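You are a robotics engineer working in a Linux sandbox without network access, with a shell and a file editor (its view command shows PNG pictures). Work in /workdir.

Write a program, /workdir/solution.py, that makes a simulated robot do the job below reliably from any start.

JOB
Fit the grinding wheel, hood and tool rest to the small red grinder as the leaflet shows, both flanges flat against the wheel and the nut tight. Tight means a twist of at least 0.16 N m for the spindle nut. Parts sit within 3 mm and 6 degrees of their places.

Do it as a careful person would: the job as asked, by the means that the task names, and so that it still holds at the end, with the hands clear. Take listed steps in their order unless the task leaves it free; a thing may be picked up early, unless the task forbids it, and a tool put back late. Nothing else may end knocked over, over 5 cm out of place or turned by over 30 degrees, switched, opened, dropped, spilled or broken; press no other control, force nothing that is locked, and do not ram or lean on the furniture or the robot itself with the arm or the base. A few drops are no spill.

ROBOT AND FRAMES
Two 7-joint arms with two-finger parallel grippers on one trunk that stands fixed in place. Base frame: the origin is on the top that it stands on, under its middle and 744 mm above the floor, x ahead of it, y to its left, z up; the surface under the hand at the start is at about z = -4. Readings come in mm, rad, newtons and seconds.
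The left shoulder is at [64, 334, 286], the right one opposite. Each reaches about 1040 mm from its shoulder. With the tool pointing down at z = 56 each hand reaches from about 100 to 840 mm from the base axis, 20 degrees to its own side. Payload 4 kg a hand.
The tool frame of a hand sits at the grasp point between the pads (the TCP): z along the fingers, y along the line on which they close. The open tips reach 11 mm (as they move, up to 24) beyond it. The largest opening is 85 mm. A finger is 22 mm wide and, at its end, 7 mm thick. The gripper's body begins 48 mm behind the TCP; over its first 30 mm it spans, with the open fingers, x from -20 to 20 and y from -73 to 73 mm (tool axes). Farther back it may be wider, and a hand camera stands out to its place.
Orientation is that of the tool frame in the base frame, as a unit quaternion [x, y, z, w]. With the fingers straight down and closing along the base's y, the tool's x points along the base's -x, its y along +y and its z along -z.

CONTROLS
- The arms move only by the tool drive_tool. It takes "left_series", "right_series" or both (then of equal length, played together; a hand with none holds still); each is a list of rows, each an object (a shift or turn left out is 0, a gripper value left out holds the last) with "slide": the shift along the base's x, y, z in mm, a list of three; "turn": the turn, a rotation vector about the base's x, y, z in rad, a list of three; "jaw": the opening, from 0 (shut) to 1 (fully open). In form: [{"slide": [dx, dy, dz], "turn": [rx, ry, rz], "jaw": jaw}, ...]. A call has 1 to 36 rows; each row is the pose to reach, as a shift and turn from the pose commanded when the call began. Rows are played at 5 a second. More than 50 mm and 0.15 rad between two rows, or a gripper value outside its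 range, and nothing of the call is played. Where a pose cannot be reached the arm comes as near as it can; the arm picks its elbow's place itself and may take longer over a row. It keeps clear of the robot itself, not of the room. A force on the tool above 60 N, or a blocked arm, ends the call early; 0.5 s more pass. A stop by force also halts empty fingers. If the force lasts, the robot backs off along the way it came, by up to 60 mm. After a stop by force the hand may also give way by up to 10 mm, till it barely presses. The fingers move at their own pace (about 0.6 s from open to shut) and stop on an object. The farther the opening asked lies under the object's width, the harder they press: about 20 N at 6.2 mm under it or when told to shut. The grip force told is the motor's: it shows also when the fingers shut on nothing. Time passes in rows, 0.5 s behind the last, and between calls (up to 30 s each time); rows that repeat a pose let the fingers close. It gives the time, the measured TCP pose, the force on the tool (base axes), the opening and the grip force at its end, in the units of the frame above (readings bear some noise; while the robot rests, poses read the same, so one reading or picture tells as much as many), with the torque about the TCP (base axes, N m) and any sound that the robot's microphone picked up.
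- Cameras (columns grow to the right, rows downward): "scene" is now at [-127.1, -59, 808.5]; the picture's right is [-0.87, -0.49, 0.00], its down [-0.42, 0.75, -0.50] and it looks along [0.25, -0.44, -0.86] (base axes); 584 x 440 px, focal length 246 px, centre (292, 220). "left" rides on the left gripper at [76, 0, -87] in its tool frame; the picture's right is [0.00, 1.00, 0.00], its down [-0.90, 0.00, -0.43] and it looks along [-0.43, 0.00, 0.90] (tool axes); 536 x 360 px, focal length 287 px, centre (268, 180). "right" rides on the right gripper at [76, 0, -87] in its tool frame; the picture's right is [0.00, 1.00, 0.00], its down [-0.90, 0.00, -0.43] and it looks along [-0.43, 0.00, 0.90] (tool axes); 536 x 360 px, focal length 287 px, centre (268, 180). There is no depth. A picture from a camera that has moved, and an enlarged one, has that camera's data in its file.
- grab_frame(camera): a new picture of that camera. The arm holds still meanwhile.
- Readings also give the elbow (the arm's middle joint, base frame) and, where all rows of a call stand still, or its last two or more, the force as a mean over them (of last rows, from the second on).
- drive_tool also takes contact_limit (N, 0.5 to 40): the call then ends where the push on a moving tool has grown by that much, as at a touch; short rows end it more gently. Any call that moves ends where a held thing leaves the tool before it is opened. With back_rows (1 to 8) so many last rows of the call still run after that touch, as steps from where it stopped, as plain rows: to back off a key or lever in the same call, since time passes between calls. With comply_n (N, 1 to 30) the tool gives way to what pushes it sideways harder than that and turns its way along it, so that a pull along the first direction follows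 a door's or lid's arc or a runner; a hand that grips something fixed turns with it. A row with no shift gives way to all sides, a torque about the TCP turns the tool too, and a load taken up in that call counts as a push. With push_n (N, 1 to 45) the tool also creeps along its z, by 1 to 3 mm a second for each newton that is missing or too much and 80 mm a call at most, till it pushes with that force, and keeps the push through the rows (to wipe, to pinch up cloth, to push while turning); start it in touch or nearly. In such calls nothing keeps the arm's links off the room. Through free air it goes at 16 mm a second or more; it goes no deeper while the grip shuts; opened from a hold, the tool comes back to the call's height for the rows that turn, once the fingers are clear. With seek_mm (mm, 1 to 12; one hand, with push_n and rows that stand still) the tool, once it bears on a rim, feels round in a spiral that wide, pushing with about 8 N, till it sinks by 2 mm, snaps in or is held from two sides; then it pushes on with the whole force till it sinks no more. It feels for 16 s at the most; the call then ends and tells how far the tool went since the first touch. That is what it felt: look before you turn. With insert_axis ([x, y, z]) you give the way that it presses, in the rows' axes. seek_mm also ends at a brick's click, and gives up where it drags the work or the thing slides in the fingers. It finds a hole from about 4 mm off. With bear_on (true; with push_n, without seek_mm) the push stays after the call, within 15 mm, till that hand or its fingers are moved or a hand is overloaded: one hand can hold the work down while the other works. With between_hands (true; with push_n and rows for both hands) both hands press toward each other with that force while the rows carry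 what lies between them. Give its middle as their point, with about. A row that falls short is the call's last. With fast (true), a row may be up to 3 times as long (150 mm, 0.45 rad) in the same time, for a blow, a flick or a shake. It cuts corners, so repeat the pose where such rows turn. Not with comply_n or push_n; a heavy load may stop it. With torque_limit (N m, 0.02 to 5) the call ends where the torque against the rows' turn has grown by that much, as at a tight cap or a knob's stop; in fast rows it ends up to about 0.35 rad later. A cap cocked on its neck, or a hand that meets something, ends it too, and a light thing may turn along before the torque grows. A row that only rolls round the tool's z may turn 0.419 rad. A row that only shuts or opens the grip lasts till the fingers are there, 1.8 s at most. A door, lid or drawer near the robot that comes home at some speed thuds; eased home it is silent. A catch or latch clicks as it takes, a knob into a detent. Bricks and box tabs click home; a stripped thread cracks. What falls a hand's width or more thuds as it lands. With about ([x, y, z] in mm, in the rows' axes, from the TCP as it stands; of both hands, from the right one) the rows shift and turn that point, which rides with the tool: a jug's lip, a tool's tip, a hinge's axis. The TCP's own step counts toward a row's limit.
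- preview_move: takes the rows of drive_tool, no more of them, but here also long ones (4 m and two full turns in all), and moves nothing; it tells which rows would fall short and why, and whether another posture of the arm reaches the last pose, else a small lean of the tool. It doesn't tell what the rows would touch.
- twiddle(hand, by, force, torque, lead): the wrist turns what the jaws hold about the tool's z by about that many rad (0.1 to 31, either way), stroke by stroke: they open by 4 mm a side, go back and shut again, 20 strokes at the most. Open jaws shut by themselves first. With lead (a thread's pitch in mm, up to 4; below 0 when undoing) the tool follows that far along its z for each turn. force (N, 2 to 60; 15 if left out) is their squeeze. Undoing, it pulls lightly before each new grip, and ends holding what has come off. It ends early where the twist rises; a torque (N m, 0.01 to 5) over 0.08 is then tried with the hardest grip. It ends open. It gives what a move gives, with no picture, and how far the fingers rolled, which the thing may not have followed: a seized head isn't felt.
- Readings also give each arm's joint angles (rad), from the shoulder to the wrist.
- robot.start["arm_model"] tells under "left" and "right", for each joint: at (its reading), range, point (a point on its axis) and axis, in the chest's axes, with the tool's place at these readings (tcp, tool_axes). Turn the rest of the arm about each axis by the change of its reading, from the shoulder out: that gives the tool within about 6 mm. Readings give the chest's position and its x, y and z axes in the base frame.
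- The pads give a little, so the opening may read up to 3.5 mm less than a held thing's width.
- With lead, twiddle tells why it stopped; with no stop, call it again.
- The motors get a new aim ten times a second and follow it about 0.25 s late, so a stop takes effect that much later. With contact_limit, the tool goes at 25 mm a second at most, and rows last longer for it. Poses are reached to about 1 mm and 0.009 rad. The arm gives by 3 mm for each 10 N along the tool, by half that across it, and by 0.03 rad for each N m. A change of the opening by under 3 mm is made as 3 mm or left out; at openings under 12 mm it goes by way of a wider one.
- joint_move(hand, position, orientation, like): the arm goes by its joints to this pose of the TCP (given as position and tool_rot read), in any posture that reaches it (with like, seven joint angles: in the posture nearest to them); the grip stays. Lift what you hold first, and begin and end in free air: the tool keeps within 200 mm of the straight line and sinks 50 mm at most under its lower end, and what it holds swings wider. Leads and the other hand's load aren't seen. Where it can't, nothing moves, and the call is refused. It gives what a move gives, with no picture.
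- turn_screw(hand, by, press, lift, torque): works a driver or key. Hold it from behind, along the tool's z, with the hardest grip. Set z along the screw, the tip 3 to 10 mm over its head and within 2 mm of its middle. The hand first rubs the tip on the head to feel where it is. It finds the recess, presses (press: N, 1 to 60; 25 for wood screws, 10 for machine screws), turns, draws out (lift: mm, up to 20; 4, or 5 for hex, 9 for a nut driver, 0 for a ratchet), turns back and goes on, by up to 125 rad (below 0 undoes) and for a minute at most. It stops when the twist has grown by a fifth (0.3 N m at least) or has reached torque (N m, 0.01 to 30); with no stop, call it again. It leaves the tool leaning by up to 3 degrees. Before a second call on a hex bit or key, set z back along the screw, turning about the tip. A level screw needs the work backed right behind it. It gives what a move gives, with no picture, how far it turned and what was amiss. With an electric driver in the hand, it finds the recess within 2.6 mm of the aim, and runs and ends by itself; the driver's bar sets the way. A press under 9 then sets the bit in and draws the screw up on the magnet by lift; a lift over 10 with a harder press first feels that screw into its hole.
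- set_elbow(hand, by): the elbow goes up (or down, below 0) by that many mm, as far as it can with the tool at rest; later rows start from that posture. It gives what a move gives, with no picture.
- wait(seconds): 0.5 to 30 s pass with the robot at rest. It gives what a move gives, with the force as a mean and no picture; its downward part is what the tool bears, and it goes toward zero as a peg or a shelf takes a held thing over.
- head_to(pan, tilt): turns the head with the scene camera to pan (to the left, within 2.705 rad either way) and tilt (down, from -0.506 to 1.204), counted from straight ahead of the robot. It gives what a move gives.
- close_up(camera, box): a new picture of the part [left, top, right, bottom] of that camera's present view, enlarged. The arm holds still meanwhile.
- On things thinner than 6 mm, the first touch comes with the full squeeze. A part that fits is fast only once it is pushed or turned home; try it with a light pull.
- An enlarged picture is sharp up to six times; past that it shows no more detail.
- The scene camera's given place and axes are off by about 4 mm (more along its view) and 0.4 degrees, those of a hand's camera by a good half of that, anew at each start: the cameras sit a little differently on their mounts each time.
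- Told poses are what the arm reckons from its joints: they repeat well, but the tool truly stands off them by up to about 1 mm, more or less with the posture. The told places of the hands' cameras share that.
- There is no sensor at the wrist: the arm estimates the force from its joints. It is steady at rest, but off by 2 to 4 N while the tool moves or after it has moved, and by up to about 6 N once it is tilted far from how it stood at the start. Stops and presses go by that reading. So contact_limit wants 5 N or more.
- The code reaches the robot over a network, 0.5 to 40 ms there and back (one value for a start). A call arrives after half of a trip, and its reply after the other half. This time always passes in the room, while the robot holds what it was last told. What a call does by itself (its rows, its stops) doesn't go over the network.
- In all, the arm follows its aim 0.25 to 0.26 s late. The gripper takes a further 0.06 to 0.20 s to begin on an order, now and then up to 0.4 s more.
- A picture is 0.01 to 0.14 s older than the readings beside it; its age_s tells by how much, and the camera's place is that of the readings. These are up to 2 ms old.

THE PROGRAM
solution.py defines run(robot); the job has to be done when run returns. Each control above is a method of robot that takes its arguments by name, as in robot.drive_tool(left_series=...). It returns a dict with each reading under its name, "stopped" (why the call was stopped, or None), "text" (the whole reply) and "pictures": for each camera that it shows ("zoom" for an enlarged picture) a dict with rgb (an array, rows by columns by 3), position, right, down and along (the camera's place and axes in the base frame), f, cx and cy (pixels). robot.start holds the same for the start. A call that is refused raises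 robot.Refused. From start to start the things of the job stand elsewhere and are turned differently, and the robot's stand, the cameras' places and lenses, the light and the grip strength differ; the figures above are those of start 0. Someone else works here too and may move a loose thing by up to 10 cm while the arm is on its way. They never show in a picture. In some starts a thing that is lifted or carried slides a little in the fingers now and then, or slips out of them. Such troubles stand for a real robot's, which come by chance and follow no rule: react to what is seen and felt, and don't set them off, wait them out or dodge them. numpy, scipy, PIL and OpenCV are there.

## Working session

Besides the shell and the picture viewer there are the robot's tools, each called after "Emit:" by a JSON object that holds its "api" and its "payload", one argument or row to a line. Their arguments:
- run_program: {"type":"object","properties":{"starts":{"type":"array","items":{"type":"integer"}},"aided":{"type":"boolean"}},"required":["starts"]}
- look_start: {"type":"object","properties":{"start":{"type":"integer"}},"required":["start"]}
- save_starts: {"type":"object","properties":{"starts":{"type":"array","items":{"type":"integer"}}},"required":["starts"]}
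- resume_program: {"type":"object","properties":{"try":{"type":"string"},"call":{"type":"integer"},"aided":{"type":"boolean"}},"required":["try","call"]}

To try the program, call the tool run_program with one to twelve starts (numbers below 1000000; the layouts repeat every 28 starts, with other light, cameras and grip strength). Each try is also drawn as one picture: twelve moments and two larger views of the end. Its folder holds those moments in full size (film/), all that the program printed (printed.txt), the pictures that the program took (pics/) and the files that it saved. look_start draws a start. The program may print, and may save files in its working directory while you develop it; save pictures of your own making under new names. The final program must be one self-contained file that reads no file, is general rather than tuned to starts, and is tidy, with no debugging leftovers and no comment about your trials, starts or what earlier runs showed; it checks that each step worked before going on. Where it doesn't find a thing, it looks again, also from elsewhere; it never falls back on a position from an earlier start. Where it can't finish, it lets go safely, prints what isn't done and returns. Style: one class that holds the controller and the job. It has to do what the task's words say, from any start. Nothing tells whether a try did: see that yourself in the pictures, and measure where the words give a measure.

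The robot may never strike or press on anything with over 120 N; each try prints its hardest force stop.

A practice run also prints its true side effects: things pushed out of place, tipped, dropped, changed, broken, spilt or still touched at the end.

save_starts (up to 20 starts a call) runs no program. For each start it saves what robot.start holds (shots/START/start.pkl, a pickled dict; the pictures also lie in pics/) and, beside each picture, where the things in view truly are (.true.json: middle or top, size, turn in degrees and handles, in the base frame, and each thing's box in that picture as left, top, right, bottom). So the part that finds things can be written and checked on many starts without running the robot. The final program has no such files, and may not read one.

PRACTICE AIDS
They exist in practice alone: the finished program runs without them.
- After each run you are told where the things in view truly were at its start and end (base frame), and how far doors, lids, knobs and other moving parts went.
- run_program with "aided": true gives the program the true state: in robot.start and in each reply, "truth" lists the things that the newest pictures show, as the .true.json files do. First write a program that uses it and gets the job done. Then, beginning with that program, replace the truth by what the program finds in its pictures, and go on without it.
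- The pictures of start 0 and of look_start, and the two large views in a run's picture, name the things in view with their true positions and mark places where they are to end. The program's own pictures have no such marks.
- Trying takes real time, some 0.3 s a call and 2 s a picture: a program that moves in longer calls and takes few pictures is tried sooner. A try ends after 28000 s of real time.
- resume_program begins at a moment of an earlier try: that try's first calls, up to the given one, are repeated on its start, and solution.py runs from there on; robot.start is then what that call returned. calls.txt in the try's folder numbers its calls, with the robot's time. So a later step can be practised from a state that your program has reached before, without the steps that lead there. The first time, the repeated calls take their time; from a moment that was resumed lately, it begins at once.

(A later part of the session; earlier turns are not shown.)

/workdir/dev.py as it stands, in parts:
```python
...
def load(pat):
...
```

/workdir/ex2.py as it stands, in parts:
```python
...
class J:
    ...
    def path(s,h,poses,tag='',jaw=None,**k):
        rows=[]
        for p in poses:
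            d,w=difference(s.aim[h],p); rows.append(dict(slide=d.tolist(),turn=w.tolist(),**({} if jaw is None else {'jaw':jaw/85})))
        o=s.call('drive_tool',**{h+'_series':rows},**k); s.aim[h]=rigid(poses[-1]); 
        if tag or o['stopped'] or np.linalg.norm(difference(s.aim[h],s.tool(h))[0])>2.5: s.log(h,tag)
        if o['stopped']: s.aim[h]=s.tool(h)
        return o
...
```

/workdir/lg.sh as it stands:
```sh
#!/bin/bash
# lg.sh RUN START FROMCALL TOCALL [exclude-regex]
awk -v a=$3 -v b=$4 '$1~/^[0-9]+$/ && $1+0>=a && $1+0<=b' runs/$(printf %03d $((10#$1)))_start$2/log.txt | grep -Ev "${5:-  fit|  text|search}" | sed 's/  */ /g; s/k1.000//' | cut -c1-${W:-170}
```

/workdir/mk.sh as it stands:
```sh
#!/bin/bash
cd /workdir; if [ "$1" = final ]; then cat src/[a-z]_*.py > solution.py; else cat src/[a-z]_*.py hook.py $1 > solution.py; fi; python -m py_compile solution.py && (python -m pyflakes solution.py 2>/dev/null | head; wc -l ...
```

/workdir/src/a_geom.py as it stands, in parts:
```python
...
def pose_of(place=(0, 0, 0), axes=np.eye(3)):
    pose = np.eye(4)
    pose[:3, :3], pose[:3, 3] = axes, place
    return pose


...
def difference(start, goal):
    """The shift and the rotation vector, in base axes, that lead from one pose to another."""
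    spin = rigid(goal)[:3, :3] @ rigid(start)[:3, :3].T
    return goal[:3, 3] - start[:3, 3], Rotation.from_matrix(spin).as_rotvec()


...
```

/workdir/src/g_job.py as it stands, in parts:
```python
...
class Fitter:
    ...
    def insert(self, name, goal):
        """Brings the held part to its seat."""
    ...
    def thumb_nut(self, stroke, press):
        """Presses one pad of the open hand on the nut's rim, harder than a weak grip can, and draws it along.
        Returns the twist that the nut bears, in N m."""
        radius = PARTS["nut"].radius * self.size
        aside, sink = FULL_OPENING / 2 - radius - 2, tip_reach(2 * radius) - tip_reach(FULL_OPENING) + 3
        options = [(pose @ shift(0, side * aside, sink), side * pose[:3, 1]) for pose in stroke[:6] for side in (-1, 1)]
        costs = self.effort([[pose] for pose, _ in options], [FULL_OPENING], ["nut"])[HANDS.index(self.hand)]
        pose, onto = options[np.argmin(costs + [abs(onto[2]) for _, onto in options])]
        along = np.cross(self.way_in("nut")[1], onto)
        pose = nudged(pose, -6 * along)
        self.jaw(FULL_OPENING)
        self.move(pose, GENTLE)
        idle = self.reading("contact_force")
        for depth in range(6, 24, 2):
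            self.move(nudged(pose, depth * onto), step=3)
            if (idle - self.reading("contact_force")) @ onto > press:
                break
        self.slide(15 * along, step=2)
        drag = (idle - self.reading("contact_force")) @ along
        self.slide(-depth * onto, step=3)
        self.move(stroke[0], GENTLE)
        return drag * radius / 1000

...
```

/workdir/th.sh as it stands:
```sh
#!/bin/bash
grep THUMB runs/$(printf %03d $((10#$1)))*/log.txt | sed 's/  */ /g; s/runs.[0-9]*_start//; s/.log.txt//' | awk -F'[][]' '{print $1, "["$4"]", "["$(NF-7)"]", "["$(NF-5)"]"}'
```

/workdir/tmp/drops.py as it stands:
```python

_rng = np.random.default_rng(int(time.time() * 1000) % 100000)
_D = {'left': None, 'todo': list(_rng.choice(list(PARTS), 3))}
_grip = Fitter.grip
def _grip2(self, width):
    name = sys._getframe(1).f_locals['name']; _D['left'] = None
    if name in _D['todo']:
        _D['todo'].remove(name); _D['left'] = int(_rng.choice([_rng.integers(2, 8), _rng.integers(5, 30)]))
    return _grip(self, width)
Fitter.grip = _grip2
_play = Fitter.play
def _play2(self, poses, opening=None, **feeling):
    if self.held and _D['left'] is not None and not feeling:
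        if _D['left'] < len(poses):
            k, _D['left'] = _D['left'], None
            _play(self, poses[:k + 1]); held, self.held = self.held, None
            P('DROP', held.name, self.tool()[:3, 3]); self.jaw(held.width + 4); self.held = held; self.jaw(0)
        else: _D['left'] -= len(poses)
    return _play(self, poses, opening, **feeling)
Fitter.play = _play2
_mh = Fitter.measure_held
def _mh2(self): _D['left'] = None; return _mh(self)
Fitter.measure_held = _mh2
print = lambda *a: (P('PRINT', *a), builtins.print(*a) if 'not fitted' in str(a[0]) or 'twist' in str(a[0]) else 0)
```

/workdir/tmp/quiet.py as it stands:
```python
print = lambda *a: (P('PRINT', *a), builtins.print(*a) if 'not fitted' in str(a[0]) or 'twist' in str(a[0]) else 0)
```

```bash
cd /workdir && grep -E 'PRINT|TWISTS' runs/062_*/log.txt | sed 's/runs.062_start//; s/.log.txt//; s/  */ /g' | cut -c1-140; grep -E 'THUMB|OFF nut' runs/062_start154/log.txt | cut -c1-200
```

```text
136: 476 683 TWISTS 0.25
136: 537 761 PRINT the hood is not where it should be
147: 455 637 TWISTS 0.17 0.28
148: 448 639 TWISTS 0.27
149: 609 838 TWISTS 0.21 0.24
150: 483 723 TWISTS -0.02 0.24
151: 454 680 TWISTS 0.04 0.24
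152: 502 721 TWISTS 0.23
153: 523 759 TWISTS 0.25
153: 534 771 PRINT the fingers do not get round the hood
154: 698 989 PRINT the nut turns no farther, but its twist reads low
154: 699 991 TWISTS 0.18 0.17 0.19 0.16 0.17
155: 433 632 TWISTS 0.33
156: 457 648 TWISTS 0.26
157: 500 693 TWISTS 0.27
157: 535 741 PRINT the tool rest is not where it should be
157: 624 997 PRINT the tool rest is the wrong way round in the fingers
 274   410 OFF nut 11.9 0.005 [11.9  0.1  0.3]
 287   433 OFF nut 11.1 0.003 [11.1 -0.1  0.3]
 300   456 OFF nut 10.1 0.003 [10.1  0.2  0.2]
 313   478 OFF nut 9.2 0.001 [ 9.1 -0.9  0. ]
 326   500 OFF nut 8.0 0.006 [ 8.  -0.   0.3]
 339   523 OFF nut 7.0 0.004 [ 7.  -0.2  0.3]
 352   546 OFF nut 6.2 0.006 [ 6.2 -0.2  0.3]
 365   567 OFF nut 5.0 0.007 [ 5.  -0.2  0.3]
 378   589 OFF nut 4.3 0.008 [ 4.3 -0.2  0.3]
 391   611 OFF nut 3.3 0.007 [ 3.3 -0.3  0.2]
 404   632 OFF nut 1.8 0.009 [ 1.8 -0.   0.3]
 429   664 OFF nut 1.1 0.007 [ 1.1 -0.   0.3]
 454   696 OFF nut 0.5 0.012 [0.2 0.1 0.4]
 479   727 OFF nut 0.5 0.008 [-0.3 -0.2  0.3]
 504   757 OFF nut 0.6 0.009 [-0.5  0.   0.3]
 518   773 THUMB 0.18 press 30 [1 0 1][ 0 -1  0][ 1 -7  1][ 1 -9  1][  2 -12   2][  2 -14   2][  2 -16   2][  2 -18   3][  3 -21   3][  3 -23   4][  4 -26   4][ -1 -23 -10][ 0  1 -1][0 0 2]
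 543   804 OFF nut 0.4 0.008 [-0.3  0.2  0.2]
 557   820 THUMB 0.17 press 34 [0 0 0][ 0 -2  1][ 2 -6  1][ 1 -8  2][  3 -11   2][  2 -12   2][  3 -15   3][  3 -17   3][  4 -20   4][  4 -22   4][  5 -25   4][ -1 -22  -9][-1  0  0][0 0 2]
 582   849 OFF nut 0.6 0.009 [-0.4  0.2  0.3]
 596   865 THUMB 0.19 press 38 [-1 -1  1][0 0 1][ 1 -7  1][ 1 -9  1][  2 -10   1][  1 -13   1][  3 -15   2][  2 -18   2][  4 -20   3][  3 -23   3][  5 -25   4][ -1 -26 -10][1 1 0][ 0 -1  0]
 621   896 OFF nut 0.6 0.008 [-0.4 -0.5  0.2]
 635   912 THUMB 0.16 press 40 [0 1 1][0 0 0][ 0 -6  1][ 0 -9  1][  1 -11   2][  0 -13   2][  2 -15   2][  1 -18   2][  3 -20   3][  2 -23   3][  4 -25   4][  0 -23  -9][ 0  0 -1][0 0 0]
 660   942 OFF nut 0.6 0.007 [-0.5  0.2  0.2]
 674   958 THUMB 0.17 press 40 [ 0 -1  1][-1 -1  1][ 0 -6  1][ 2 -8  1][  2 -11   2][  2 -12   2][  2 -15   2][  3 -17   3][  3 -19   3][  4 -22   4][  4 -24   4][  1 -21  -9][ 0  1 -1][-1 -1  2]
 701   992 OFF nut 0.5 0.003 [-0.5 -0.   0.2]
```

```bash
cd /workdir && for s in 136 147 149 150 151 152 155 157; do grep -E 'THUMB' runs/062_start$s/log.txt | tail -1 | sed 's/  */ /g; s/\[ /[/g' | cut -c1-200; done; cat > tmp/t4.py <<'EOF'
import sys; sys.path.insert(0,'/workdir')
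from dev import *
rec=pickle.load(open(f'runs/{sys.argv[1]}/rec.pkl','rb'))[1]; T0=None
for i in range(int(sys.argv[2]),int(sys.argv[3])):
    c,k,S=rec[i]; h='left' if 'left_series' in k else 'right'
    if c!='drive_tool': continue
    T=pose_of(S[h+'_position'],Rotation.from_quat(S[h+'_tool_rot']).as_matrix()); T0=T if T0 is None else T0
    d=difference(T0,T); A=T0[:3,:3]
    print(i+1,(np.array(k[h+'_series'][-1]['slide'])@A).round(0),(d[0]@A).round(1),(d[1]@A).round(2),(np.array(S[h+'_contact_force'])@A).round(0),(np.array(S[h+'_torque'])@A).round(2),S[h+'_gripper_width'],S[h+'_finger_force'])
print(S[h+'_joint angles'])
EOF
python tmp/t4.py 062_start154 505 521
```

```text
 475 682 THUMB 0.25 press 30 [1 -1 1][1 -1 -2][2 8 -2][2 13 -3][2 15 -4][2 20 -3][3 22 -3][3 27 -3][2 32 -6][7 31 13][1 -1 1][2 -1 0]
 454 636 THUMB 0.28 press 34 [1 0 1][1 0 1][1 -7 3][0 -12 3][-1 -16 4][0 -21 4][0 -26 5][-1 -28 5][0 -33 6][0 -37 7][-7 -34 -14][0 -1 1][0 1 1]
 608 837 THUMB 0.24 press 34 [1 0 1][1 1 0][1 9 -3][2 11 -5][1 15 -6][2 17 -4][3 22 -5][4 24 -6][3 27 -7][5 31 -8][4 35 -9][7 31 14][1 0 1][0 -1 2]
 482 721 THUMB 0.24 press 34 [1 0 -2][-1 1 -1][-1 -8 1][-2 -15 1][-4 -19 3][-5 -26 3][-5 -31 3][-6 -37 5][-8 -35 -13][1 0 -2][0 0 -1]
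 453 678 THUMB 0.24 press 34 [1 1 -2][2 1 1][3 6 -1][1 10 -1][1 13 -1][0 17 -1][0 21 -2][1 24 -2][-1 28 -2][0 31 -3][0 33 -3][8 33 14][2 -1 1][0 2 -1]
 501 720 THUMB 0.23 press 30 [0 0 0][0 -1 -1][0 -8 1][-1 -14 1][-1 -20 2][-3 -25 2][-3 -31 3][-6 -29 -13][1 0 0][0 1 0]
 432 631 THUMB 0.33 press 30 [2 -2 2][2 2 -2][2 9 -2][3 12 -2][3 17 -3][3 22 -3][4 25 -3][4 30 -3][3 35 -6][10 33 16][1 1 0][0 -1 2]
 499 691 THUMB 0.27 press 30 [0 -1 -1][0 1 1][1 8 0][1 12 0][2 14 -1][2 18 -1][2 22 -2][3 24 -3][2 28 -3][4 33 -5][11 29 14][1 -2 3][1 0 1]
506 [-0. 20.  9.] [0. 0. 0.] [0. 0. 0.] [ 0. -1. -0.] [-0.3  -0.08  0.09] 85.3 0.1
507 [-0.  6. -0.] [0.3 2.2 0.8] [ 0.  0. -0.] [ 1. -7.  1.] [-0.28 -0.04  0.16] 85.3 1.0
508 [0. 2. 0.] [0.4 2.2 0.9] [ 0.  0. -0.] [ 1. -9.  1.] [-0.28 -0.04  0.15] 85.3 0.4
509 [-0.  2.  0.] [0.4 2.3 1. ] [ 0.01  0.   -0.01] [  2. -12.   2.] [-0.27 -0.04  0.22] 85.3 0.7
510 [-0.  2. -0.] [0.4 2.4 1.1] [ 0.01 -0.   -0.01] [  2. -14.   2.] [-0.27 -0.02  0.23] 85.3 0.5
511 [0. 2. 0.] [0.4 2.4 1.1] [ 0.01 -0.   -0.01] [  2. -16.   2.] [-0.28 -0.05  0.25] 85.5 1.0
512 [-0.  2.  0.] [0.5 2.5 1.2] [ 0.01  0.   -0.01] [  2. -18.   2.] [-0.27 -0.02  0.25] 85.5 1.1
513 [ 0.  2. -0.] [0.5 2.6 1.2] [ 0.01  0.   -0.01] [  3. -21.   3.] [-0.3  -0.06  0.32] 85.5 0.1
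514 [-0.  2.  0.] [0.6 2.6 1.3] [ 0.01  0.   -0.01] [  3. -23.   3.] [-0.3  -0.03  0.33] 85.5 1.1
515 [-0.  2.  0.] [0.6 2.5 1.3] [ 0.02  0.   -0.01] [  4. -26.   4.] [-0.31 -0.03  0.39] 85.5 1.2
516 [ 0.  0. 15.] [1.2 2.4 8.6] [ 0.03  0.01 -0.01] [ -1. -23. -10.] [ 0.15 -0.04  0.2 ] 85.5 0.9
517 [ -0. -22.   0.] [ 0.5  0.3 15.4] [-0. -0.  0.] [ 0.  1. -1.] [-0.03  0.04  0.08] 85.3 0.0
518 [ -0. -20. -24.] [  0.6 -19.6  -8.1] [ 0.26  0.   -0.  ] [-0. -1.  1.] [-0.21 -0.05  0.06] 85.3 0.1
519 [0. 0. 0.] [  0.5 -19.8  -8.9] [ 0.26  0.   -0.  ] [ 0. -0.  1.] [-0.13 -0.13  0.03] 33.3 40.4
520 [-1. -8. -0.] [ -0.  -27.7  -8.2] [-0.26  0.   -0.  ] [ 2.  0. -1.] [ 0.37  0.14 -0.02] 32.8 40.3
521 [0. 0. 0.] [ -0.5 -27.2  -8.1] [-0.27 -0.    0.  ] [-1.  1. -1.] [ 0.13  0.21 -0.08] 43.9 0.0
[1.047, 0.848, -0.241, 1.251, -0.042, 1.136, 0.358]
```

```bash
cd /workdir && sed -i 's/for depth in range(6, 24, 2):/for depth in range(6, 40, 2):/' src/g_job.py; W=170 ./lg.sh 62 153 525 560 'search|close_'; awk '$1>=527' runs/062_start157/log.txt | grep -E 'PLAN|PRINT|note|held|push|OFF' | sed 's/  */ /g; s/k1.000//; s/k0.9..//' | cut -c1-175
```

```text
 525 760 fit 85 sight_nut share 0.65 139 [249.8 107.3 91.4] y-84.0 t0.5 k0.969 f1086 score 0.65
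 525 760 sight nut [249.8 107.3 91.4] y-84.0 t0.5 k0.969 ERR [-0.2 0.3 0.4] true [250.0, 107.0, 91.0] yaw 6.0 tilt 90
 525 760 OFF nut 0.4 0.009 [ 0.2 -0.2 0.2]
 525 760 note nut [250. 107.5 91.1] y-83.9 t0.0 k0.969 ERR [0. 0.5 0.1] true [250.0, 107.0, 91.0] yaw 6.0 tilt 90
 525 760 PLAN hood left final w12 c0.4 tips [ 0. 85.9 -3.3] z [ 0. -0. -1.] x [0. 1. 0.] tilts 2 0
 529 768 travel left [207.5 565. 208. ] tilt 0.04 [ 3. -0.2 -1.7 2.1 -0.3 1. 1.6] plan [-0.1 0.2 1.3 2.2 -0.2 0.9 1.4]
 530 768 fit 86 sight_hood share 0.90 179 [127.3 571.9 54.3] y-94.7 t2.3 k0.969 f502 score 0.90
 530 768 sight hood [127.3 571.9 54.3] y-94.7 t2.3 k0.969 ERR [0.4 1. 0.6] true [149.0, 569.0, 64.0] yaw -95.0 tilt 2
 532 770 fit 87 sight_hood share 0.89 164 [127.6 571.5 54.4] y-94.7 t2.5 k0.969 f460 score 0.89
 532 770 sight hood [127.6 571.5 54.4] y-94.7 t2.5 k0.969 ERR [0.6 0.7 0.8] true [149.0, 569.0, 64.0] yaw -95.0 tilt 2
 534 771 !! take the fingers do not get round the hood 
 534 771 PRINT the fingers do not get round the hood
 541 782 jm left arrive [109.3 570.4 356.7] [ 1.8 -0.1 0. 1.9 -0.4 1.5 1.9] [ 1.8 -0.1 0.1 1.9 -0.3 1.5 1.9]
 542 782 travel left [109.3 570.4 356.7] tilt 0.36 [ 1.8 -0.1 0.1 1.9 -0.3 1.5 1.9] plan [ 1.8 -0.1 0. 1.9 -0.4 1.5 1.9]
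 548 799 travel left [240.6 571. 252.7] tilt 0.24 [ 0.9 0.2 -0.2 1.9 0.2 1.3 0.7] plan [0.8 0.2 0. 1.9 0.2 1.3 0.7]
 550 799 fit 90 second_look_hood share 0.82 460 [126.9 571.8 53.7] y-94.8 t2.3 k0.969 f491 min 0.81 ERR [-0. 1. -0.] true [149.0, 569.0, 64.0] yaw -95.0 tilt 2
 550 799 note hood [126.9 571.8 53.7] y-94.8 t2.3 k0.969 ERR [-0. 1. -0.] true [149.0, 569.0, 64.0] yaw -95.0 tilt 2
 550 799 PLAN hood left final w12 c1.4 tips [ 0. 85.9 -3.3] z [-0. 0. -1.] x [-0. -1. 0.] tilts 2 0
 554 813 travel left [206.4 565.1 207.8] tilt 0.04 [ 0.9 0. 0.2 2.2 -0.1 0.9 -2. ] plan [-0.1 0.2 1.3 2.2 -0.2 0.9 -1.7]
 555 813 fit 91 sight_hood share 0.90 101 [127. 571.7 53.8] y-94.7 t2.3 k0.969 f624 score 0.90
 555 813 sight hood [127. 571.7 53.8] y-94.7 t2.3 k0.969 ERR [0.1 0.9 0.1] true [149.0, 569.0, 64.0] yaw -95.0 tilt 2
 557 814 fit 92 sight_hood share 0.85 79 [127.2 571.6 53.6] y-94.7 t2.3 k0.969 f463 score 0.85
 557 814 sight hood [127.2 571.6 53.6] y-94.7 t2.3 k0.969 ERR [ 0.3 0.8 -0.1] true [149.0, 569.0, 64.0] yaw -95.0 tilt 2
 528 731 OFF hood 1.5 0.024 [-0.4 -1.1 -1.2]
 528 731 note hood [245.3 168.1 91.9] y-131.6 t0.0  ERR [ 0.4 -1.1 2.4] true [262.0, 154.0, 99.0] yaw -132.0 tilt 2
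 528 731 PLAN tool rest left final w47 c0.2 tips [ -0. -10.2 -18.8] z [-0. -0.3 -1. ] x [-0. -1. 0.3] tilts 15 15
 535 741 PRINT the tool rest is not where it should be
 555 776 note tool rest [523.7 354.5 -2.9] y-0.3 t168.6  ERR [1. 0.1 0.3] true [523.0, 359.0, 20.0] yaw 179.0 tilt 168
 555 776 PLAN tool rest left REGRASP [441.3 147. 11.3] y135.0 t77.3  w47 c0.9 tips [-0. -7.3 -6.6] z [-0. -0.9 0.5] x [-0. 0.5 0.9] tilts 49 43
 577 863 PLAN tool rest left REGRASP [ 91.6 139.3 45.8] y-135.0 t0.0  w47 c0.4 tips [ -0. -3.5 -15.9] z [ 0. -0.7 -0.7] x [ 0. 0.7 -0.7] tilts 33 45
 599 949 PLAN tool rest right final w47 c0.2 tips [ 0. 0. -14.9] z [-0. 0. -1.] x [-0. -1. 0.] tilts 0 0
 624 997 fit 103 measure_held_tool rest share 0.69 184 [184.7 222.3 138.9] y48.1 t0.4  f564 score 1.35
 624 997 !! measure_held the tool rest is the wrong way round in the fingers 
 624 997 PRINT the tool rest is the wrong way round in the fingers
 651 1045 note tool rest [112.9 168.3 11.4] y99.0 t76.2  ERR [ 0.2 0.7 -0.2] true [90.0, 164.0, 6.0] yaw 99.0 tilt 76
 651 1045 PLAN tool rest right REGRASP [107.9 153. 11.3] y45.0 t77.3  w47 c0.2 tips [ -0. -10.6 -6.8] z [ 0. -1. -0.3] x [ 0. 0.3 -1. ] tilts 1 2
 671 1105 PLAN tool rest right REGRASP [ 91.6 139.3 45.8] y-135.0 t0.0  w47 c0.2 tips [ -0. -7.8 -11.7] z [ 0. -0.7 -0.7] x [ 0. 0.7 -0.7] tilts 32 45
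 691 1172 PLAN tool rest right final w47 c0.2 tips [ 0. 0. -14.9] z [-0. 0. -1.] x [-0. -1. 0.] tilts 1 0
 709 1201 fit 118 measure_held_tool rest share 0.62 157 [184.9 222.3 137.3] y-131.5 t0.2  f561 score 1.62
 709 1201 held tool rest [-0.2 0.3 6. ] ERR [-0.1 0.3 -0.4] true [185.0, 222.0, 114.0] yaw -131.0 tilt 1 G [267.9 191.5 91.9] y-131.6 t0.0 
 712 1208 push True [-0. 0.2 -0.1] F [2.3 1.1 7. ] ERR [ 0.5 0.1 -0.4] true [186.0, 222.0, 67.0] yaw -131.0 tilt 1
 717 1212 OFF tool rest 1.0 0.003 [-0.2 1. -0. ]
 717 1212 note tool rest [186.2 222.1 90.4] y-131.6 t0.0  ERR [-0.8 1.1 -0.2] true [187.0, 221.0, 67.0] yaw -131.0 tilt 0
 724 1217 OFF hood 3.6 0.020 [-1.4 -3.2 -0.5]
 724 1217 note hood [247.1 168. 91.9] y-131.6 t0.0  ERR [ 2.1 -2.1 2.4] true [262.0, 155.0, 99.0] yaw -132.0 tilt 3
```

```bash
cd /workdir && ./mk.sh tmp/drops.py && df -h . | tail -1
```

```text
1960 solution.py
/dev/vda        252G   12G   71G  14% /
```

Emit:
{"api": "run_program", "payload": {
  "starts": [158,159,160,161,162,163,164,165,166,167,168,154],
  "aided": true
}}

```text
start 158: the program ran to its end; ended at 1037 s after 726 calls; force stops 1, the hardest at 60 N; side effects: none; picture: runs/063_start158/film.png
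truly, at the start (base frame, mm): grinding wheel middle [222.0, -178.0, 67.0], turned 3.0 degrees; wheel flange middle [217.0, -84.0, 30.0], turned 3.0 degrees; tool rest middle [328.0, 469.0, 26.0], turned -129.0 degrees; wheel hood middle [132.0, 542.0, 67.0], turned -104.0 degrees; spindle nut middle [219.0, -125.0, 23.0], turned 3.0 degrees; leaflet middle [493.0, 175.0, 131.0], turned -97.0 degrees; wheel rack middle [216.0, -67.0, 13.0], turned -87.0 degrees; burnt clutch shoe middle [367.0, 656.0, 8.0], turned -87.0 degrees; burnt clutch shoe middle [373.0, 730.0, 14.0], turned -4.0 degrees
truly, at the end (base frame, mm): spacer collar middle [230.0, 150.0, 94.0], turned -4.0 degrees; grinding wheel middle [228.0, 126.0, 93.0], turned -5.0 degrees; wheel flange middle [227.0, 113.0, 94.0], turned -5.0 degrees; tool rest middle [149.0, 131.0, 70.0], turned -94.0 degrees; wheel hood middle [248.0, 124.0, 101.0], turned -94.0 degrees; spindle nut middle [226.0, 102.0, 95.0], turned -4.0 degrees; leaflet middle [493.0, 175.0, 131.0], turned -97.0 degrees; wheel rack middle [216.0, -67.0, 13.0], turned -87.0 degrees; peg holder middle [177.0, 476.0, 14.0], turned -104.0 degrees

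start 159: the program ran to its end; ended at 1159 s after 739 calls; force stops 0; side effects: none; picture: runs/063_start159/film.png
truly, at the start (base frame, mm): spacer collar middle [172.0, -552.0, 12.0], turned 7.0 degrees; wheel flange middle [177.0, -592.0, 23.0], turned -173.0 degrees; reducing bush middle [182.0, -636.0, 10.0], turned 7.0 degrees; grinding wheel middle [199.0, -777.0, 60.0], turned 7.0 degrees; wheel flange middle [188.0, -686.0, 23.0], turned 7.0 degrees; tool rest middle [215.0, -265.0, 29.0], turned -79.0 degrees; wheel hood middle [145.0, -230.0, 59.0], turned -67.0 degrees; spindle nut middle [192.0, -725.0, 17.0], turned 7.0 degrees; burnt clutch shoe middle [395.0, -14.0, 1.0], turned -79.0 degrees; burnt clutch shoe middle [391.0, 61.0, 1.0], turned -86.0 degrees; relined clutch shoe middle [387.0, 135.0, 1.0], turned -99.0 degrees; wheel rack middle [186.0, -669.0, 7.0], turned -83.0 degrees; leaflet middle [575.0, 309.0, 128.0], turned -86.0 degrees; knurled nut middle [392.0, 207.0, -2.0], turned -86.0 degrees; relined clutch shoe middle [252.0, -24.0, 1.0], turned -90.0 degrees; relined clutch shoe middle [246.0, 50.0, 1.0], turned -81.0 degrees
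truly, at the end (base frame, mm): spacer collar middle [324.0, -531.0, 86.0], turned 4.0 degrees; wheel flange middle [325.0, -542.0, 86.0], turned -176.0 degrees; grinding wheel middle [325.0, -555.0, 85.0], turned -176.0 degrees; tool rest middle [249.0, -560.0, 62.0], turned -86.0 degrees; wheel hood middle [345.0, -554.0, 92.0], turned -86.0 degrees; spindle nut middle [327.0, -578.0, 86.0], turned 4.0 degrees; leaflet middle [583.0, -544.0, 128.0], turned -89.0 degrees; wheel rack middle [186.0, -669.0, 7.0], turned -83.0 degrees; peg holder middle [219.0, -255.0, 8.0], turned -67.0 degrees

start 160: the program ran to its end; ended at 1078 s after 684 calls; force stops 0; side effects: none; picture: runs/063_start160/film.png
truly, at the start (base frame, mm): spacer collar middle [555.0, -459.0, 14.0], turned 46.0 degrees; wheel flange middle [584.0, -487.0, 26.0], turned -134.0 degrees; reducing bush middle [617.0, -519.0, 12.0], turned 46.0 degrees; grinding wheel middle [719.0, -619.0, 62.0], turned 46.0 degrees; wheel flange middle [653.0, -554.0, 26.0], turned 46.0 degrees; tool rest middle [369.0, -161.0, 22.0], turned -83.0 degrees; wheel hood middle [129.0, -163.0, 62.0], turned -35.0 degrees; spindle nut middle [682.0, -582.0, 19.0], turned 46.0 degrees; wheel rack middle [641.0, -542.0, 9.0], turned -44.0 degrees
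truly, at the end (base frame, mm): spacer collar middle [489.0, -397.0, 89.0], turned 38.0 degrees; wheel flange middle [496.0, -406.0, 89.0], turned -142.0 degrees; grinding wheel middle [503.0, -416.0, 88.0], turned 38.0 degrees; tool rest middle [442.0, -464.0, 65.0], turned -51.0 degrees; wheel hood middle [519.0, -404.0, 95.0], turned -52.0 degrees; spindle nut middle [518.0, -434.0, 89.0], turned 38.0 degrees; wheel rack middle [641.0, -542.0, 9.0], turned -44.0 degrees; leaflet middle [772.0, -284.0, 118.0], turned -39.0 degrees

start 161: the program ran to its end; ended at 1018 s after 693 calls; force stops 0; side effects: none; picture: runs/063_start161/film.png
truly, at the start (base frame, mm): spacer collar middle [125.0, 1.0, 12.0], turned 27.0 degrees; wheel flange middle [144.0, -36.0, 24.0], turned -153.0 degrees; reducing bush middle [165.0, -77.0, 10.0], turned 27.0 degrees; grinding wheel middle [231.0, -207.0, 61.0], turned 27.0 degrees; wheel flange middle [188.0, -123.0, 24.0], turned 27.0 degrees; tool rest middle [368.0, 430.0, 20.0], turned -74.0 degrees; wheel hood middle [160.0, 532.0, 61.0], turned -71.0 degrees; spindle nut middle [207.0, -160.0, 17.0], turned 27.0 degrees; leaflet middle [604.0, 111.0, 130.0], turned -96.0 degrees; peg holder middle [234.0, 501.0, 8.0], turned -71.0 degrees; burnt clutch shoe middle [425.0, 660.0, 1.0], turned 95.0 degrees; relined clutch shoe middle [281.0, 668.0, 1.0], turned -96.0 degrees; burnt clutch shoe middle [429.0, 738.0, 1.0], turned -92.0 degrees; relined clutch shoe middle [284.0, 743.0, 1.0], turned -87.0 degrees; wheel rack middle [180.0, -108.0, 7.0], turned -63.0 degrees
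truly, at the end (base frame, mm): spacer collar middle [299.0, 154.0, 88.0], turned -3.0 degrees; grinding wheel middle [298.0, 129.0, 87.0], turned 177.0 degrees; wheel flange middle [297.0, 117.0, 88.0], turned 177.0 degrees; tool rest middle [218.0, 132.0, 64.0], turned -92.0 degrees; wheel hood middle [318.0, 129.0, 95.0], turned -92.0 degrees; spindle nut middle [297.0, 105.0, 89.0], turned 178.0 degrees; wheel rack middle [180.0, -108.0, 7.0], turned -63.0 degrees; leaflet middle [604.0, 111.0, 130.0], turned -96.0 degrees

start 162: the program ran to its end; ended at 1976 s after 1109 calls; force stops 0; side effects: none; picture: runs/063_start162/film.png
truly, at the start (base frame, mm): spacer collar middle [236.0, -699.0, 15.0], turned -33.0 degrees; wheel flange middle [214.0, -732.0, 26.0], turned 147.0 degrees; reducing bush middle [190.0, -769.0, 13.0], turned -33.0 degrees; grinding wheel middle [113.0, -885.0, 62.0], turned -33.0 degrees; wheel flange middle [163.0, -810.0, 26.0], turned -33.0 degrees; tool rest middle [200.0, -303.0, 22.0], turned 101.0 degrees; wheel hood middle [335.0, -220.0, 62.0], turned -70.0 degrees; spindle nut middle [142.0, -843.0, 20.0], turned -33.0 degrees; burnt clutch shoe middle [385.0, 5.0, 5.0], turned -94.0 degrees; burnt clutch shoe middle [379.0, -70.0, 5.0], turned -87.0 degrees; relined clutch shoe middle [391.0, 78.0, 4.0], turned -107.0 degrees; wheel rack middle [172.0, -796.0, 10.0], turned -123.0 degrees; leaflet middle [600.0, 226.0, 126.0], turned -94.0 degrees; knurled nut middle [405.0, 149.0, 1.0], turned -94.0 degrees; relined clutch shoe middle [240.0, 14.0, 4.0], turned -89.0 degrees; relined clutch shoe middle [235.0, -61.0, 4.0], turned -98.0 degrees
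truly, at the end (base frame, mm): wheel flange middle [237.0, -583.0, 88.0], turned 175.0 degrees; grinding wheel middle [237.0, -595.0, 87.0], turned -5.0 degrees; tool rest middle [198.0, -307.0, 10.0], turned 105.0 degrees; wheel hood middle [286.0, -283.0, 10.0], turned 73.0 degrees; peg holder middle [406.0, -249.0, 11.0], turned -70.0 degrees; leaflet middle [437.0, -608.0, 126.0], turned -95.0 degrees; burnt clutch shoe middle [380.0, -69.0, 5.0], turned -88.0 degrees; relined clutch shoe middle [235.0, -61.0, 4.0], turned -98.0 degrees; burnt clutch shoe middle [385.0, 5.0, 5.0], turned -94.0 degrees; relined clutch shoe middle [240.0, 14.0, 4.0], turned -89.0 degrees
the hood cannot be fitted; not fitted: hood, tool rest

start 163: the program ran to its end; ended at 1087 s after 712 calls; force stops 0; side effects: none; picture: runs/063_start163/film.png
truly, at the start (base frame, mm): spacer collar middle [269.0, -480.0, 14.0], turned 0.0 degrees; wheel flange middle [268.0, -520.0, 26.0], turned 180.0 degrees; reducing bush middle [268.0, -565.0, 13.0], turned 0.0 degrees; grinding wheel middle [267.0, -708.0, 63.0], turned 0.0 degrees; wheel flange middle [268.0, -615.0, 26.0], turned 0.0 degrees; tool rest middle [218.0, -100.0, 32.0], turned 49.0 degrees; wheel hood middle [145.0, -42.0, 62.0], turned -86.0 degrees; spindle nut middle [268.0, -655.0, 20.0], turned 0.0 degrees; leaflet middle [528.0, -344.0, 130.0], turned -85.0 degrees; burnt clutch shoe middle [420.0, 104.0, 5.0], turned -89.0 degrees; peg holder middle [206.0, -90.0, 10.0], turned -86.0 degrees; burnt clutch shoe middle [428.0, 179.0, 5.0], turned -96.0 degrees; relined clutch shoe middle [276.0, 118.0, 4.0], turned -100.0 degrees
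truly, at the end (base frame, mm): spacer collar middle [264.0, -395.0, 89.0], turned -7.0 degrees; wheel flange middle [263.0, -406.0, 89.0], turned 173.0 degrees; reducing bush middle [262.0, -418.0, 89.0], turned -6.0 degrees; grinding wheel middle [262.0, -418.0, 88.0], turned -7.0 degrees; wheel flange middle [261.0, -431.0, 89.0], turned -7.0 degrees; tool rest middle [185.0, -410.0, 65.0], turned -96.0 degrees; wheel hood middle [281.0, -420.0, 96.0], turned -96.0 degrees; spindle nut middle [259.0, -442.0, 89.0], turned -6.0 degrees; leaflet middle [528.0, -344.0, 130.0], turned -85.0 degrees; wheel rack middle [268.0, -599.0, 10.0], turned -90.0 degrees; peg holder middle [206.0, -90.0, 10.0], turned -86.0 degrees

start 164: the program ran to its end; ended at 1628 s after 1136 calls; force stops 0; side effects: none; picture: runs/063_start164/film.png
truly, at the start (base frame, mm): spacer collar middle [142.0, -730.0, 19.0], turned -4.0 degrees; wheel flange middle [139.0, -771.0, 31.0], turned 176.0 degrees; reducing bush middle [135.0, -817.0, 17.0], turned -4.0 degrees; grinding wheel middle [124.0, -963.0, 68.0], turned -4.0 degrees; wheel flange middle [131.0, -868.0, 31.0], turned -4.0 degrees; tool rest middle [199.0, -263.0, 37.0], turned -128.0 degrees; wheel hood middle [137.0, -158.0, 68.0], turned -74.0 degrees; spindle nut middle [128.0, -909.0, 24.0], turned -4.0 degrees; leaflet middle [521.0, 234.0, 142.0], turned -93.0 degrees; burnt clutch shoe middle [307.0, -67.0, 8.0], turned -86.0 degrees; burnt clutch shoe middle [311.0, 8.0, 8.0], turned -93.0 degrees; relined clutch shoe middle [315.0, 82.0, 8.0], turned -106.0 degrees; wheel rack middle [133.0, -851.0, 14.0], turned -94.0 degrees; knurled nut middle [328.0, 153.0, 5.0], turned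 -93.0 degrees
truly, at the end (base frame, mm): spacer collar middle [177.0, -575.0, 95.0], turned -3.0 degrees; wheel flange middle [177.0, -587.0, 95.0], turned -4.0 degrees; grinding wheel middle [176.0, -599.0, 94.0], turned 176.0 degrees; tool rest middle [97.0, -596.0, 71.0], turned -93.0 degrees; wheel hood middle [196.0, -602.0, 102.0], turned -93.0 degrees; spindle nut middle [175.0, -623.0, 95.0], turned 177.0 degrees; leaflet middle [418.0, -634.0, 142.0], turned -99.0 degrees; wheel rack middle [133.0, -851.0, 14.0], turned -94.0 degrees

start 165: the program ran to its end; ended at 960 s after 648 calls; force stops 0; side effects: none; picture: runs/063_start165/film.png
truly, at the start (base frame, mm): spacer collar middle [435.0, -714.0, 12.0], turned -18.0 degrees; wheel flange middle [422.0, -754.0, 24.0], turned 162.0 degrees; reducing bush middle [408.0, -800.0, 10.0], turned -18.0 degrees; tool rest middle [359.0, -262.0, 20.0], turned -61.0 degrees; wheel hood middle [399.0, -150.0, 62.0], turned -93.0 degrees; burnt clutch shoe middle [379.0, -33.0, 1.0], turned -77.0 degrees; burnt clutch shoe middle [371.0, 42.0, 1.0], turned -84.0 degrees; peg holder middle [457.0, -208.0, 8.0], turned -93.0 degrees; relined clutch shoe middle [364.0, 115.0, 1.0], turned -97.0 degrees; relined clutch shoe middle [235.0, -50.0, 1.0], turned -88.0 degrees; relined clutch shoe middle [227.0, 25.0, 1.0], turned -79.0 degrees
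truly, at the end (base frame, mm): spacer collar middle [330.0, -557.0, 90.0], turned -174.0 degrees; wheel flange middle [331.0, -569.0, 90.0], turned 6.0 degrees; grinding wheel middle [332.0, -582.0, 89.0], turned 6.0 degrees; tool rest middle [252.0, -590.0, 65.0], turned -84.0 degrees; wheel hood middle [353.0, -580.0, 97.0], turned -84.0 degrees; spindle nut middle [335.0, -606.0, 90.0], turned -174.0 degrees; leaflet middle [610.0, -553.0, 133.0], turned -83.0 degrees; wheel rack middle [398.0, -833.0, 7.0], turned -108.0 degrees

start 166: the program ran to its end; ended at 1063 s after 665 calls; force stops 0; side effects: none; picture: runs/063_start166/film.png
truly, at the start (base frame, mm): wheel flange middle [231.0, -32.0, 30.0], turned 175.0 degrees; grinding wheel middle [214.0, -219.0, 67.0], turned -5.0 degrees; wheel flange middle [223.0, -126.0, 30.0], turned -5.0 degrees; tool rest middle [261.0, 415.0, 26.0], turned 12.0 degrees; wheel hood middle [172.0, 553.0, 66.0], turned -60.0 degrees; spindle nut middle [219.0, -167.0, 23.0], turned -5.0 degrees; leaflet middle [526.0, 50.0, 122.0], turned -87.0 degrees; peg holder middle [249.0, 536.0, 14.0], turned -60.0 degrees; burnt clutch shoe middle [362.0, 670.0, 8.0], turned -86.0 degrees; wheel rack middle [224.0, -110.0, 13.0], turned -95.0 degrees; relined clutch shoe middle [218.0, 677.0, 8.0], turned -97.0 degrees; burnt clutch shoe middle [367.0, 745.0, 8.0], turned -93.0 degrees
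truly, at the end (base frame, mm): spacer collar middle [230.0, 164.0, 93.0], turned -4.0 degrees; grinding wheel middle [229.0, 140.0, 92.0], turned -4.0 degrees; wheel flange middle [228.0, 128.0, 93.0], turned -4.0 degrees; tool rest middle [152.0, 145.0, 69.0], turned -93.0 degrees; wheel hood middle [249.0, 140.0, 100.0], turned -93.0 degrees; spindle nut middle [228.0, 117.0, 93.0], turned 177.0 degrees; leaflet middle [531.0, 26.0, 122.0], turned -86.0 degrees; wheel rack middle [224.0, -110.0, 13.0], turned -95.0 degrees; peg holder middle [249.0, 536.0, 14.0], turned -60.0 degrees

start 167: the program ran to its end; ended at 1023 s after 661 calls; force stops 0; side effects: none; picture: runs/063_start167/film.png
truly, at the start (base frame, mm): spacer collar middle [247.0, -565.0, 15.0], turned -22.0 degrees; wheel flange middle [231.0, -602.0, 27.0], turned 158.0 degrees; reducing bush middle [214.0, -644.0, 13.0], turned -22.0 degrees; grinding wheel middle [160.0, -776.0, 63.0], turned -22.0 degrees; wheel flange middle [195.0, -690.0, 27.0], turned -22.0 degrees; tool rest middle [214.0, -108.0, 10.0], turned 44.0 degrees; wheel hood middle [196.0, -41.0, 63.0], turned -70.0 degrees; spindle nut middle [180.0, -727.0, 20.0], turned -22.0 degrees; wheel rack middle [202.0, -675.0, 10.0], turned -112.0 degrees; burnt clutch shoe middle [365.0, 122.0, 4.0], turned -79.0 degrees; burnt clutch shoe middle [360.0, 197.0, 4.0], turned -86.0 degrees; peg holder middle [269.0, -70.0, 11.0], turned -70.0 degrees
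truly, at the end (base frame, mm): spacer collar middle [298.0, -397.0, 89.0], turned 4.0 degrees; wheel flange middle [298.0, -408.0, 89.0], turned -177.0 degrees; grinding wheel middle [299.0, -421.0, 89.0], turned 3.0 degrees; tool rest middle [222.0, -426.0, 65.0], turned -86.0 degrees; wheel hood middle [319.0, -420.0, 96.0], turned -86.0 degrees; spindle nut middle [301.0, -444.0, 90.0], turned -176.0 degrees; leaflet middle [542.0, -457.0, 121.0], turned -75.0 degrees; wheel rack middle [201.0, -674.0, 10.0], turned -112.0 degrees

start 168: the program ran to its end; ended at 1006 s after 659 calls; force stops 0; side effects: none; picture: runs/063_start168/film.png
truly, at the start (base frame, mm): wheel flange middle [112.0, -633.0, 28.0], turned 147.0 degrees; grinding wheel middle [9.0, -794.0, 66.0], turned -33.0 degrees; wheel flange middle [60.0, -714.0, 28.0], turned -33.0 degrees; tool rest middle [340.0, -304.0, 24.0], turned 15.0 degrees; wheel hood middle [125.0, -164.0, 65.0], turned -79.0 degrees; spindle nut middle [38.0, -749.0, 21.0], turned -33.0 degrees; leaflet middle [504.0, -497.0, 126.0], turned -100.0 degrees; burnt clutch shoe middle [369.0, 4.0, 6.0], turned -88.0 degrees; burnt clutch shoe middle [375.0, 79.0, 6.0], turned -95.0 degrees
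truly, at the end (base frame, mm): spacer collar middle [221.0, -500.0, 92.0], turned -5.0 degrees; wheel flange middle [220.0, -511.0, 92.0], turned 174.0 degrees; grinding wheel middle [219.0, -524.0, 92.0], turned 174.0 degrees; tool rest middle [140.0, -517.0, 68.0], turned -95.0 degrees; wheel hood middle [239.0, -526.0, 99.0], turned -95.0 degrees; spindle nut middle [217.0, -548.0, 93.0], turned -5.0 degrees; leaflet middle [504.0, -497.0, 126.0], turned -100.0 degrees; wheel rack middle [69.0, -700.0, 11.0], turned -123.0 degrees; peg holder middle [194.0, -205.0, 12.0], turned -78.0 degrees

start 154: the program ran to its end; ended at 1499 s after 875 calls; force stops 0; side effects: none; picture: runs/063_start154/film.png
truly, at the start (base frame, mm): spacer collar middle [248.0, -303.0, 20.0], turned 15.0 degrees; wheel flange middle [259.0, -344.0, 32.0], turned -165.0 degrees; reducing bush middle [271.0, -389.0, 18.0], turned 15.0 degrees; grinding wheel middle [311.0, -533.0, 71.0], turned 15.0 degrees; wheel flange middle [285.0, -440.0, 32.0], turned 15.0 degrees; tool rest middle [342.0, 131.0, 28.0], turned 16.0 degrees; wheel hood middle [120.0, 192.0, 70.0], turned -67.0 degrees; spindle nut middle [296.0, -480.0, 25.0], turned 15.0 degrees; leaflet middle [510.0, -137.0, 139.0], turned -82.0 degrees; wheel rack middle [281.0, -423.0, 15.0], turned -75.0 degrees
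truly, at the end (base frame, mm): spacer collar middle [212.0, -155.0, 98.0], turned 1.0 degrees; wheel flange middle [213.0, -167.0, 98.0], turned -180.0 degrees; grinding wheel middle [213.0, -180.0, 97.0], turned 0.0 degrees; tool rest middle [131.0, -182.0, 73.0], turned -89.0 degrees; wheel hood middle [234.0, -180.0, 105.0], turned -89.0 degrees; spindle nut middle [213.0, -204.0, 98.0], turned 1.0 degrees; leaflet middle [523.0, -135.0, 139.0], turned -85.0 degrees; wheel rack middle [280.0, -423.0, 15.0], turned -75.0 degrees; peg holder middle [198.0, 167.0, 16.0], turned -66.0 degrees
```

```bash
cd /workdir && grep -hE 'TWISTS' runs/063_*/log.txt | cut -c19- | tr '\n' '|'; echo; awk '$1>=500' runs/063_start162/log.txt | grep -E 'PLAN|PRINT|DROP|note|held |push' | sed 's/  */ /g; s/k1.000//; s/k0.9..//' | cut -c1-165 | head -32; grep PRINT runs/063_start162/log.txt | cut -c18- | sort | uniq -c;  grep -B6 'PRINT stopped' runs/063_start158/log.txt | sed 's/  */ /g' | cut -c1-170
```

```text
0.24|0.23|0.22 0.29|0.22 0.24|0.20 0.27|0.22 0.21 0.27|-0.01 0.30|0.28|0.26|0.20 0.27|0.23|0.30|
 589 800 note nut [ 234.9 -617.4 87.5] y-94.0 t0.0  ERR [-0.1 0.6 -0.5] true [235.0, -618.0, 88.0] yaw 176.0 tilt 90
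 589 800 PLAN hood right final w11 c0.4 tips [ 0. 82.8 -3.6] z [ 0. -0. -1.] x [0. 1. 0.] tilts 2 0
 603 822 DROP hood [ 329.1 -389.4 140.4]
 605 824 PRINT the hood has slipped
 621 849 note hood [ 287.2 -296.2 11. ] y-121.2 t90.2  ERR [-0.4 -0.6 0.7] true [278.0, -317.0, 10.0] yaw 127.0 tilt 90
 621 849 PLAN hood right REGRASP [ 501.2 -141. 9.4] y0.0 t90.0  w4 c3.8 tips [ -3.4 -11. 66.3] z [-1. 0.3 0.1] x [0.3 0.9 0.2] tilts 14 15
 642 915 PLAN hood right REGRASP [ 492.1 -110.2 -16.2] y180.0 t44.0  w11 c2.4 tips [ 0.7 76.8 -31. ] z [-0.7 0. -0.7] x [-0.7 0. 0.7] tilts 45 59
 664 970 PLAN hood right final w11 c0.4 tips [ 0. 82.8 -3.6] z [ 0. -0. -1.] x [0. 1. 0.] tilts 43 0
 669 976 PRINT the hood is not where it should be
 684 998 note hood [ 477.4 -107.6 9.5] y-31.4 t90.4  ERR [-1. 0.9 -0.9] true [497.0, -123.0, 10.0] yaw -157.0 tilt 90
 684 998 PLAN hood right REGRASP [ 199.2 -171.5 -16.2] y90.0 t44.0  w4 c4.0 tips [ -4.7 -18.5 64.6] z [-0.9 -0.5 -0.1] x [-0.5 0.8 0.2] tilts 31 65
 706 1062 PLAN hood right final w11 c0.4 tips [ 0. 82.8 -3.6] z [ 0. -0. -1.] x [0. 1. 0.] tilts 44 0
 711 1069 PRINT the hood is not where it should be
 727 1096 note hood [ 208.5 -149.4 11.2] y-47.6 t90.7  ERR [-0.2 1.1 1. ] true [202.0, -173.0, 10.0] yaw 134.0 tilt 90
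 727 1096 PLAN hood right REGRASP [ 280.5 -240.4 -16.2] y135.0 t44.0  w4 c2.6 tips [ 5.2 64.8 19. ] z [-0.7 0.3 -0.7] x [ 0.7 0.3 -0.7] tilts 46 74
 748 1155 PLAN hood right final w11 c0.4 tips [ 0. 82.8 -3.6] z [ 0. -0. -1.] x [0. 1. 0.] tilts 44 0
 754 1167 PRINT the hood is not where it should be
 770 1198 note hood [ 279.2 -212.4 13.2] y-73.7 t90.0  ERR [-1. 0.8 3.1] true [291.0, -234.0, 10.0] yaw 180.0 tilt 90
 770 1198 PLAN hood right REGRASP [ 280.5 -253.4 -16.2] y45.0 t44.0  w11 c2.4 tips [ 0.7 76.8 -31. ] z [-0.7 -0. -0.7] x [ 0.7 0. -0.7] tilts 45 59
 777 1223 PRINT the hood is not where it should be
 795 1260 note hood [ 277.1 -270.2 11.8] y-4.1 t90.3  ERR [0.1 0.6 1.7] true [289.0, -291.0, 10.0] yaw -179.0 tilt 90
 795 1260 PLAN hood right REGRASP [ 300.3 -289.1 -16.2] y135.0 t44.0  w4 c2.6 tips [ 5.2 64.8 19. ] z [-0.7 0.3 -0.7] x [ 0.7 0.3 -0.7] tilts 45 74
 817 1326 PLAN hood right final w11 c0.4 tips [ 0. 82.8 -3.6] z [ 0. -0. -1.] x [0. 1. 0.] tilts 44 0
 823 1338 PRINT the hood is not where it should be
 839 1367 note hood [ 292.3 -249.6 6.7] y138.8 t87.7  ERR [-1.1 1. -2. ] true [305.0, -271.0, 10.0] yaw 180.0 tilt 90
 839 1367 PLAN hood right REGRASP [ 319. -135.5 -16.2] y135.0 t44.0  w11 c2.4 tips [ 0.7 76.8 -31. ] z [-0.7 0. -0.7] x [-0.7 0. 0.7] tilts 43 59
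 859 1418 PLAN hood right final w11 c0.4 tips [ 0. 82.8 -3.6] z [ 0. -0. -1.] x [0. 1. 0.] tilts 43 0
 864 1426 PRINT the hood is not where it should be
 879 1448 note hood [ 308. -115. 5.3] y120.7 t87.5  ERR [-0.4 2.2 -3.2] true [314.0, -140.0, 10.0] yaw 164.0 tilt 90
 879 1448 PLAN hood right REGRASP [ 492.5 -102.8 -16.2] y180.0 t44.0  w11 c2.4 tips [ 0.7 76.8 -31. ] z [-0.7 -0. -0.7] x [ 0.7 0. -0.7] tilts 43 59
 886 1477 PRINT the hood is not where it should be
 902 1506 note hood [ 308.3 -116. 6.8] y117.5 t87.6  ERR [-0. 1.3 -1.6] true [314.0, -140.0, 10.0] yaw 164.0 tilt 90
      1 the bush has slipped
      1 the hood cannot be fitted; not fitted: hood, tool rest
      1 the hood has slipped
     12 the hood is not where it should be
 439 596 OFF nut 0.4 0.001 [ 0.2 -0.2 0.3]
 464 625 fit 69 sight_nut share 0.81 132 [225.6 102.6 94.6] y-93.9 t0.1 k0.968 f776 score 0.81
 464 625 sight nut [225.6 102.6 94.6] y-93.9 t0.1 k0.968 ERR [-0.4 0.6 -0.4] true [226.0, 102.0, 95.0] yaw -4.0 tilt 90
 464 625 OFF nut 0.5 0.002 [ 0.4 -0.1 0.3]
 475 636 text drive_tool ['stops so far: 1, the hardest at 60 N', 'stopped in row 3 (left hand): the force on the tool passed its limit at 60 N (the readings are from aft
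 475 636 !! tighten stopped in row 3 (left hand): the force on the tool passed its limit at 60 N (the readings are from after the stop); the commanded pose is now the mea
 475 636 PRINT stopped in row 3 (left hand): the force on the tool passed its limit at 60 N (the readings are from after the stop); the commanded pose is now the measured
```

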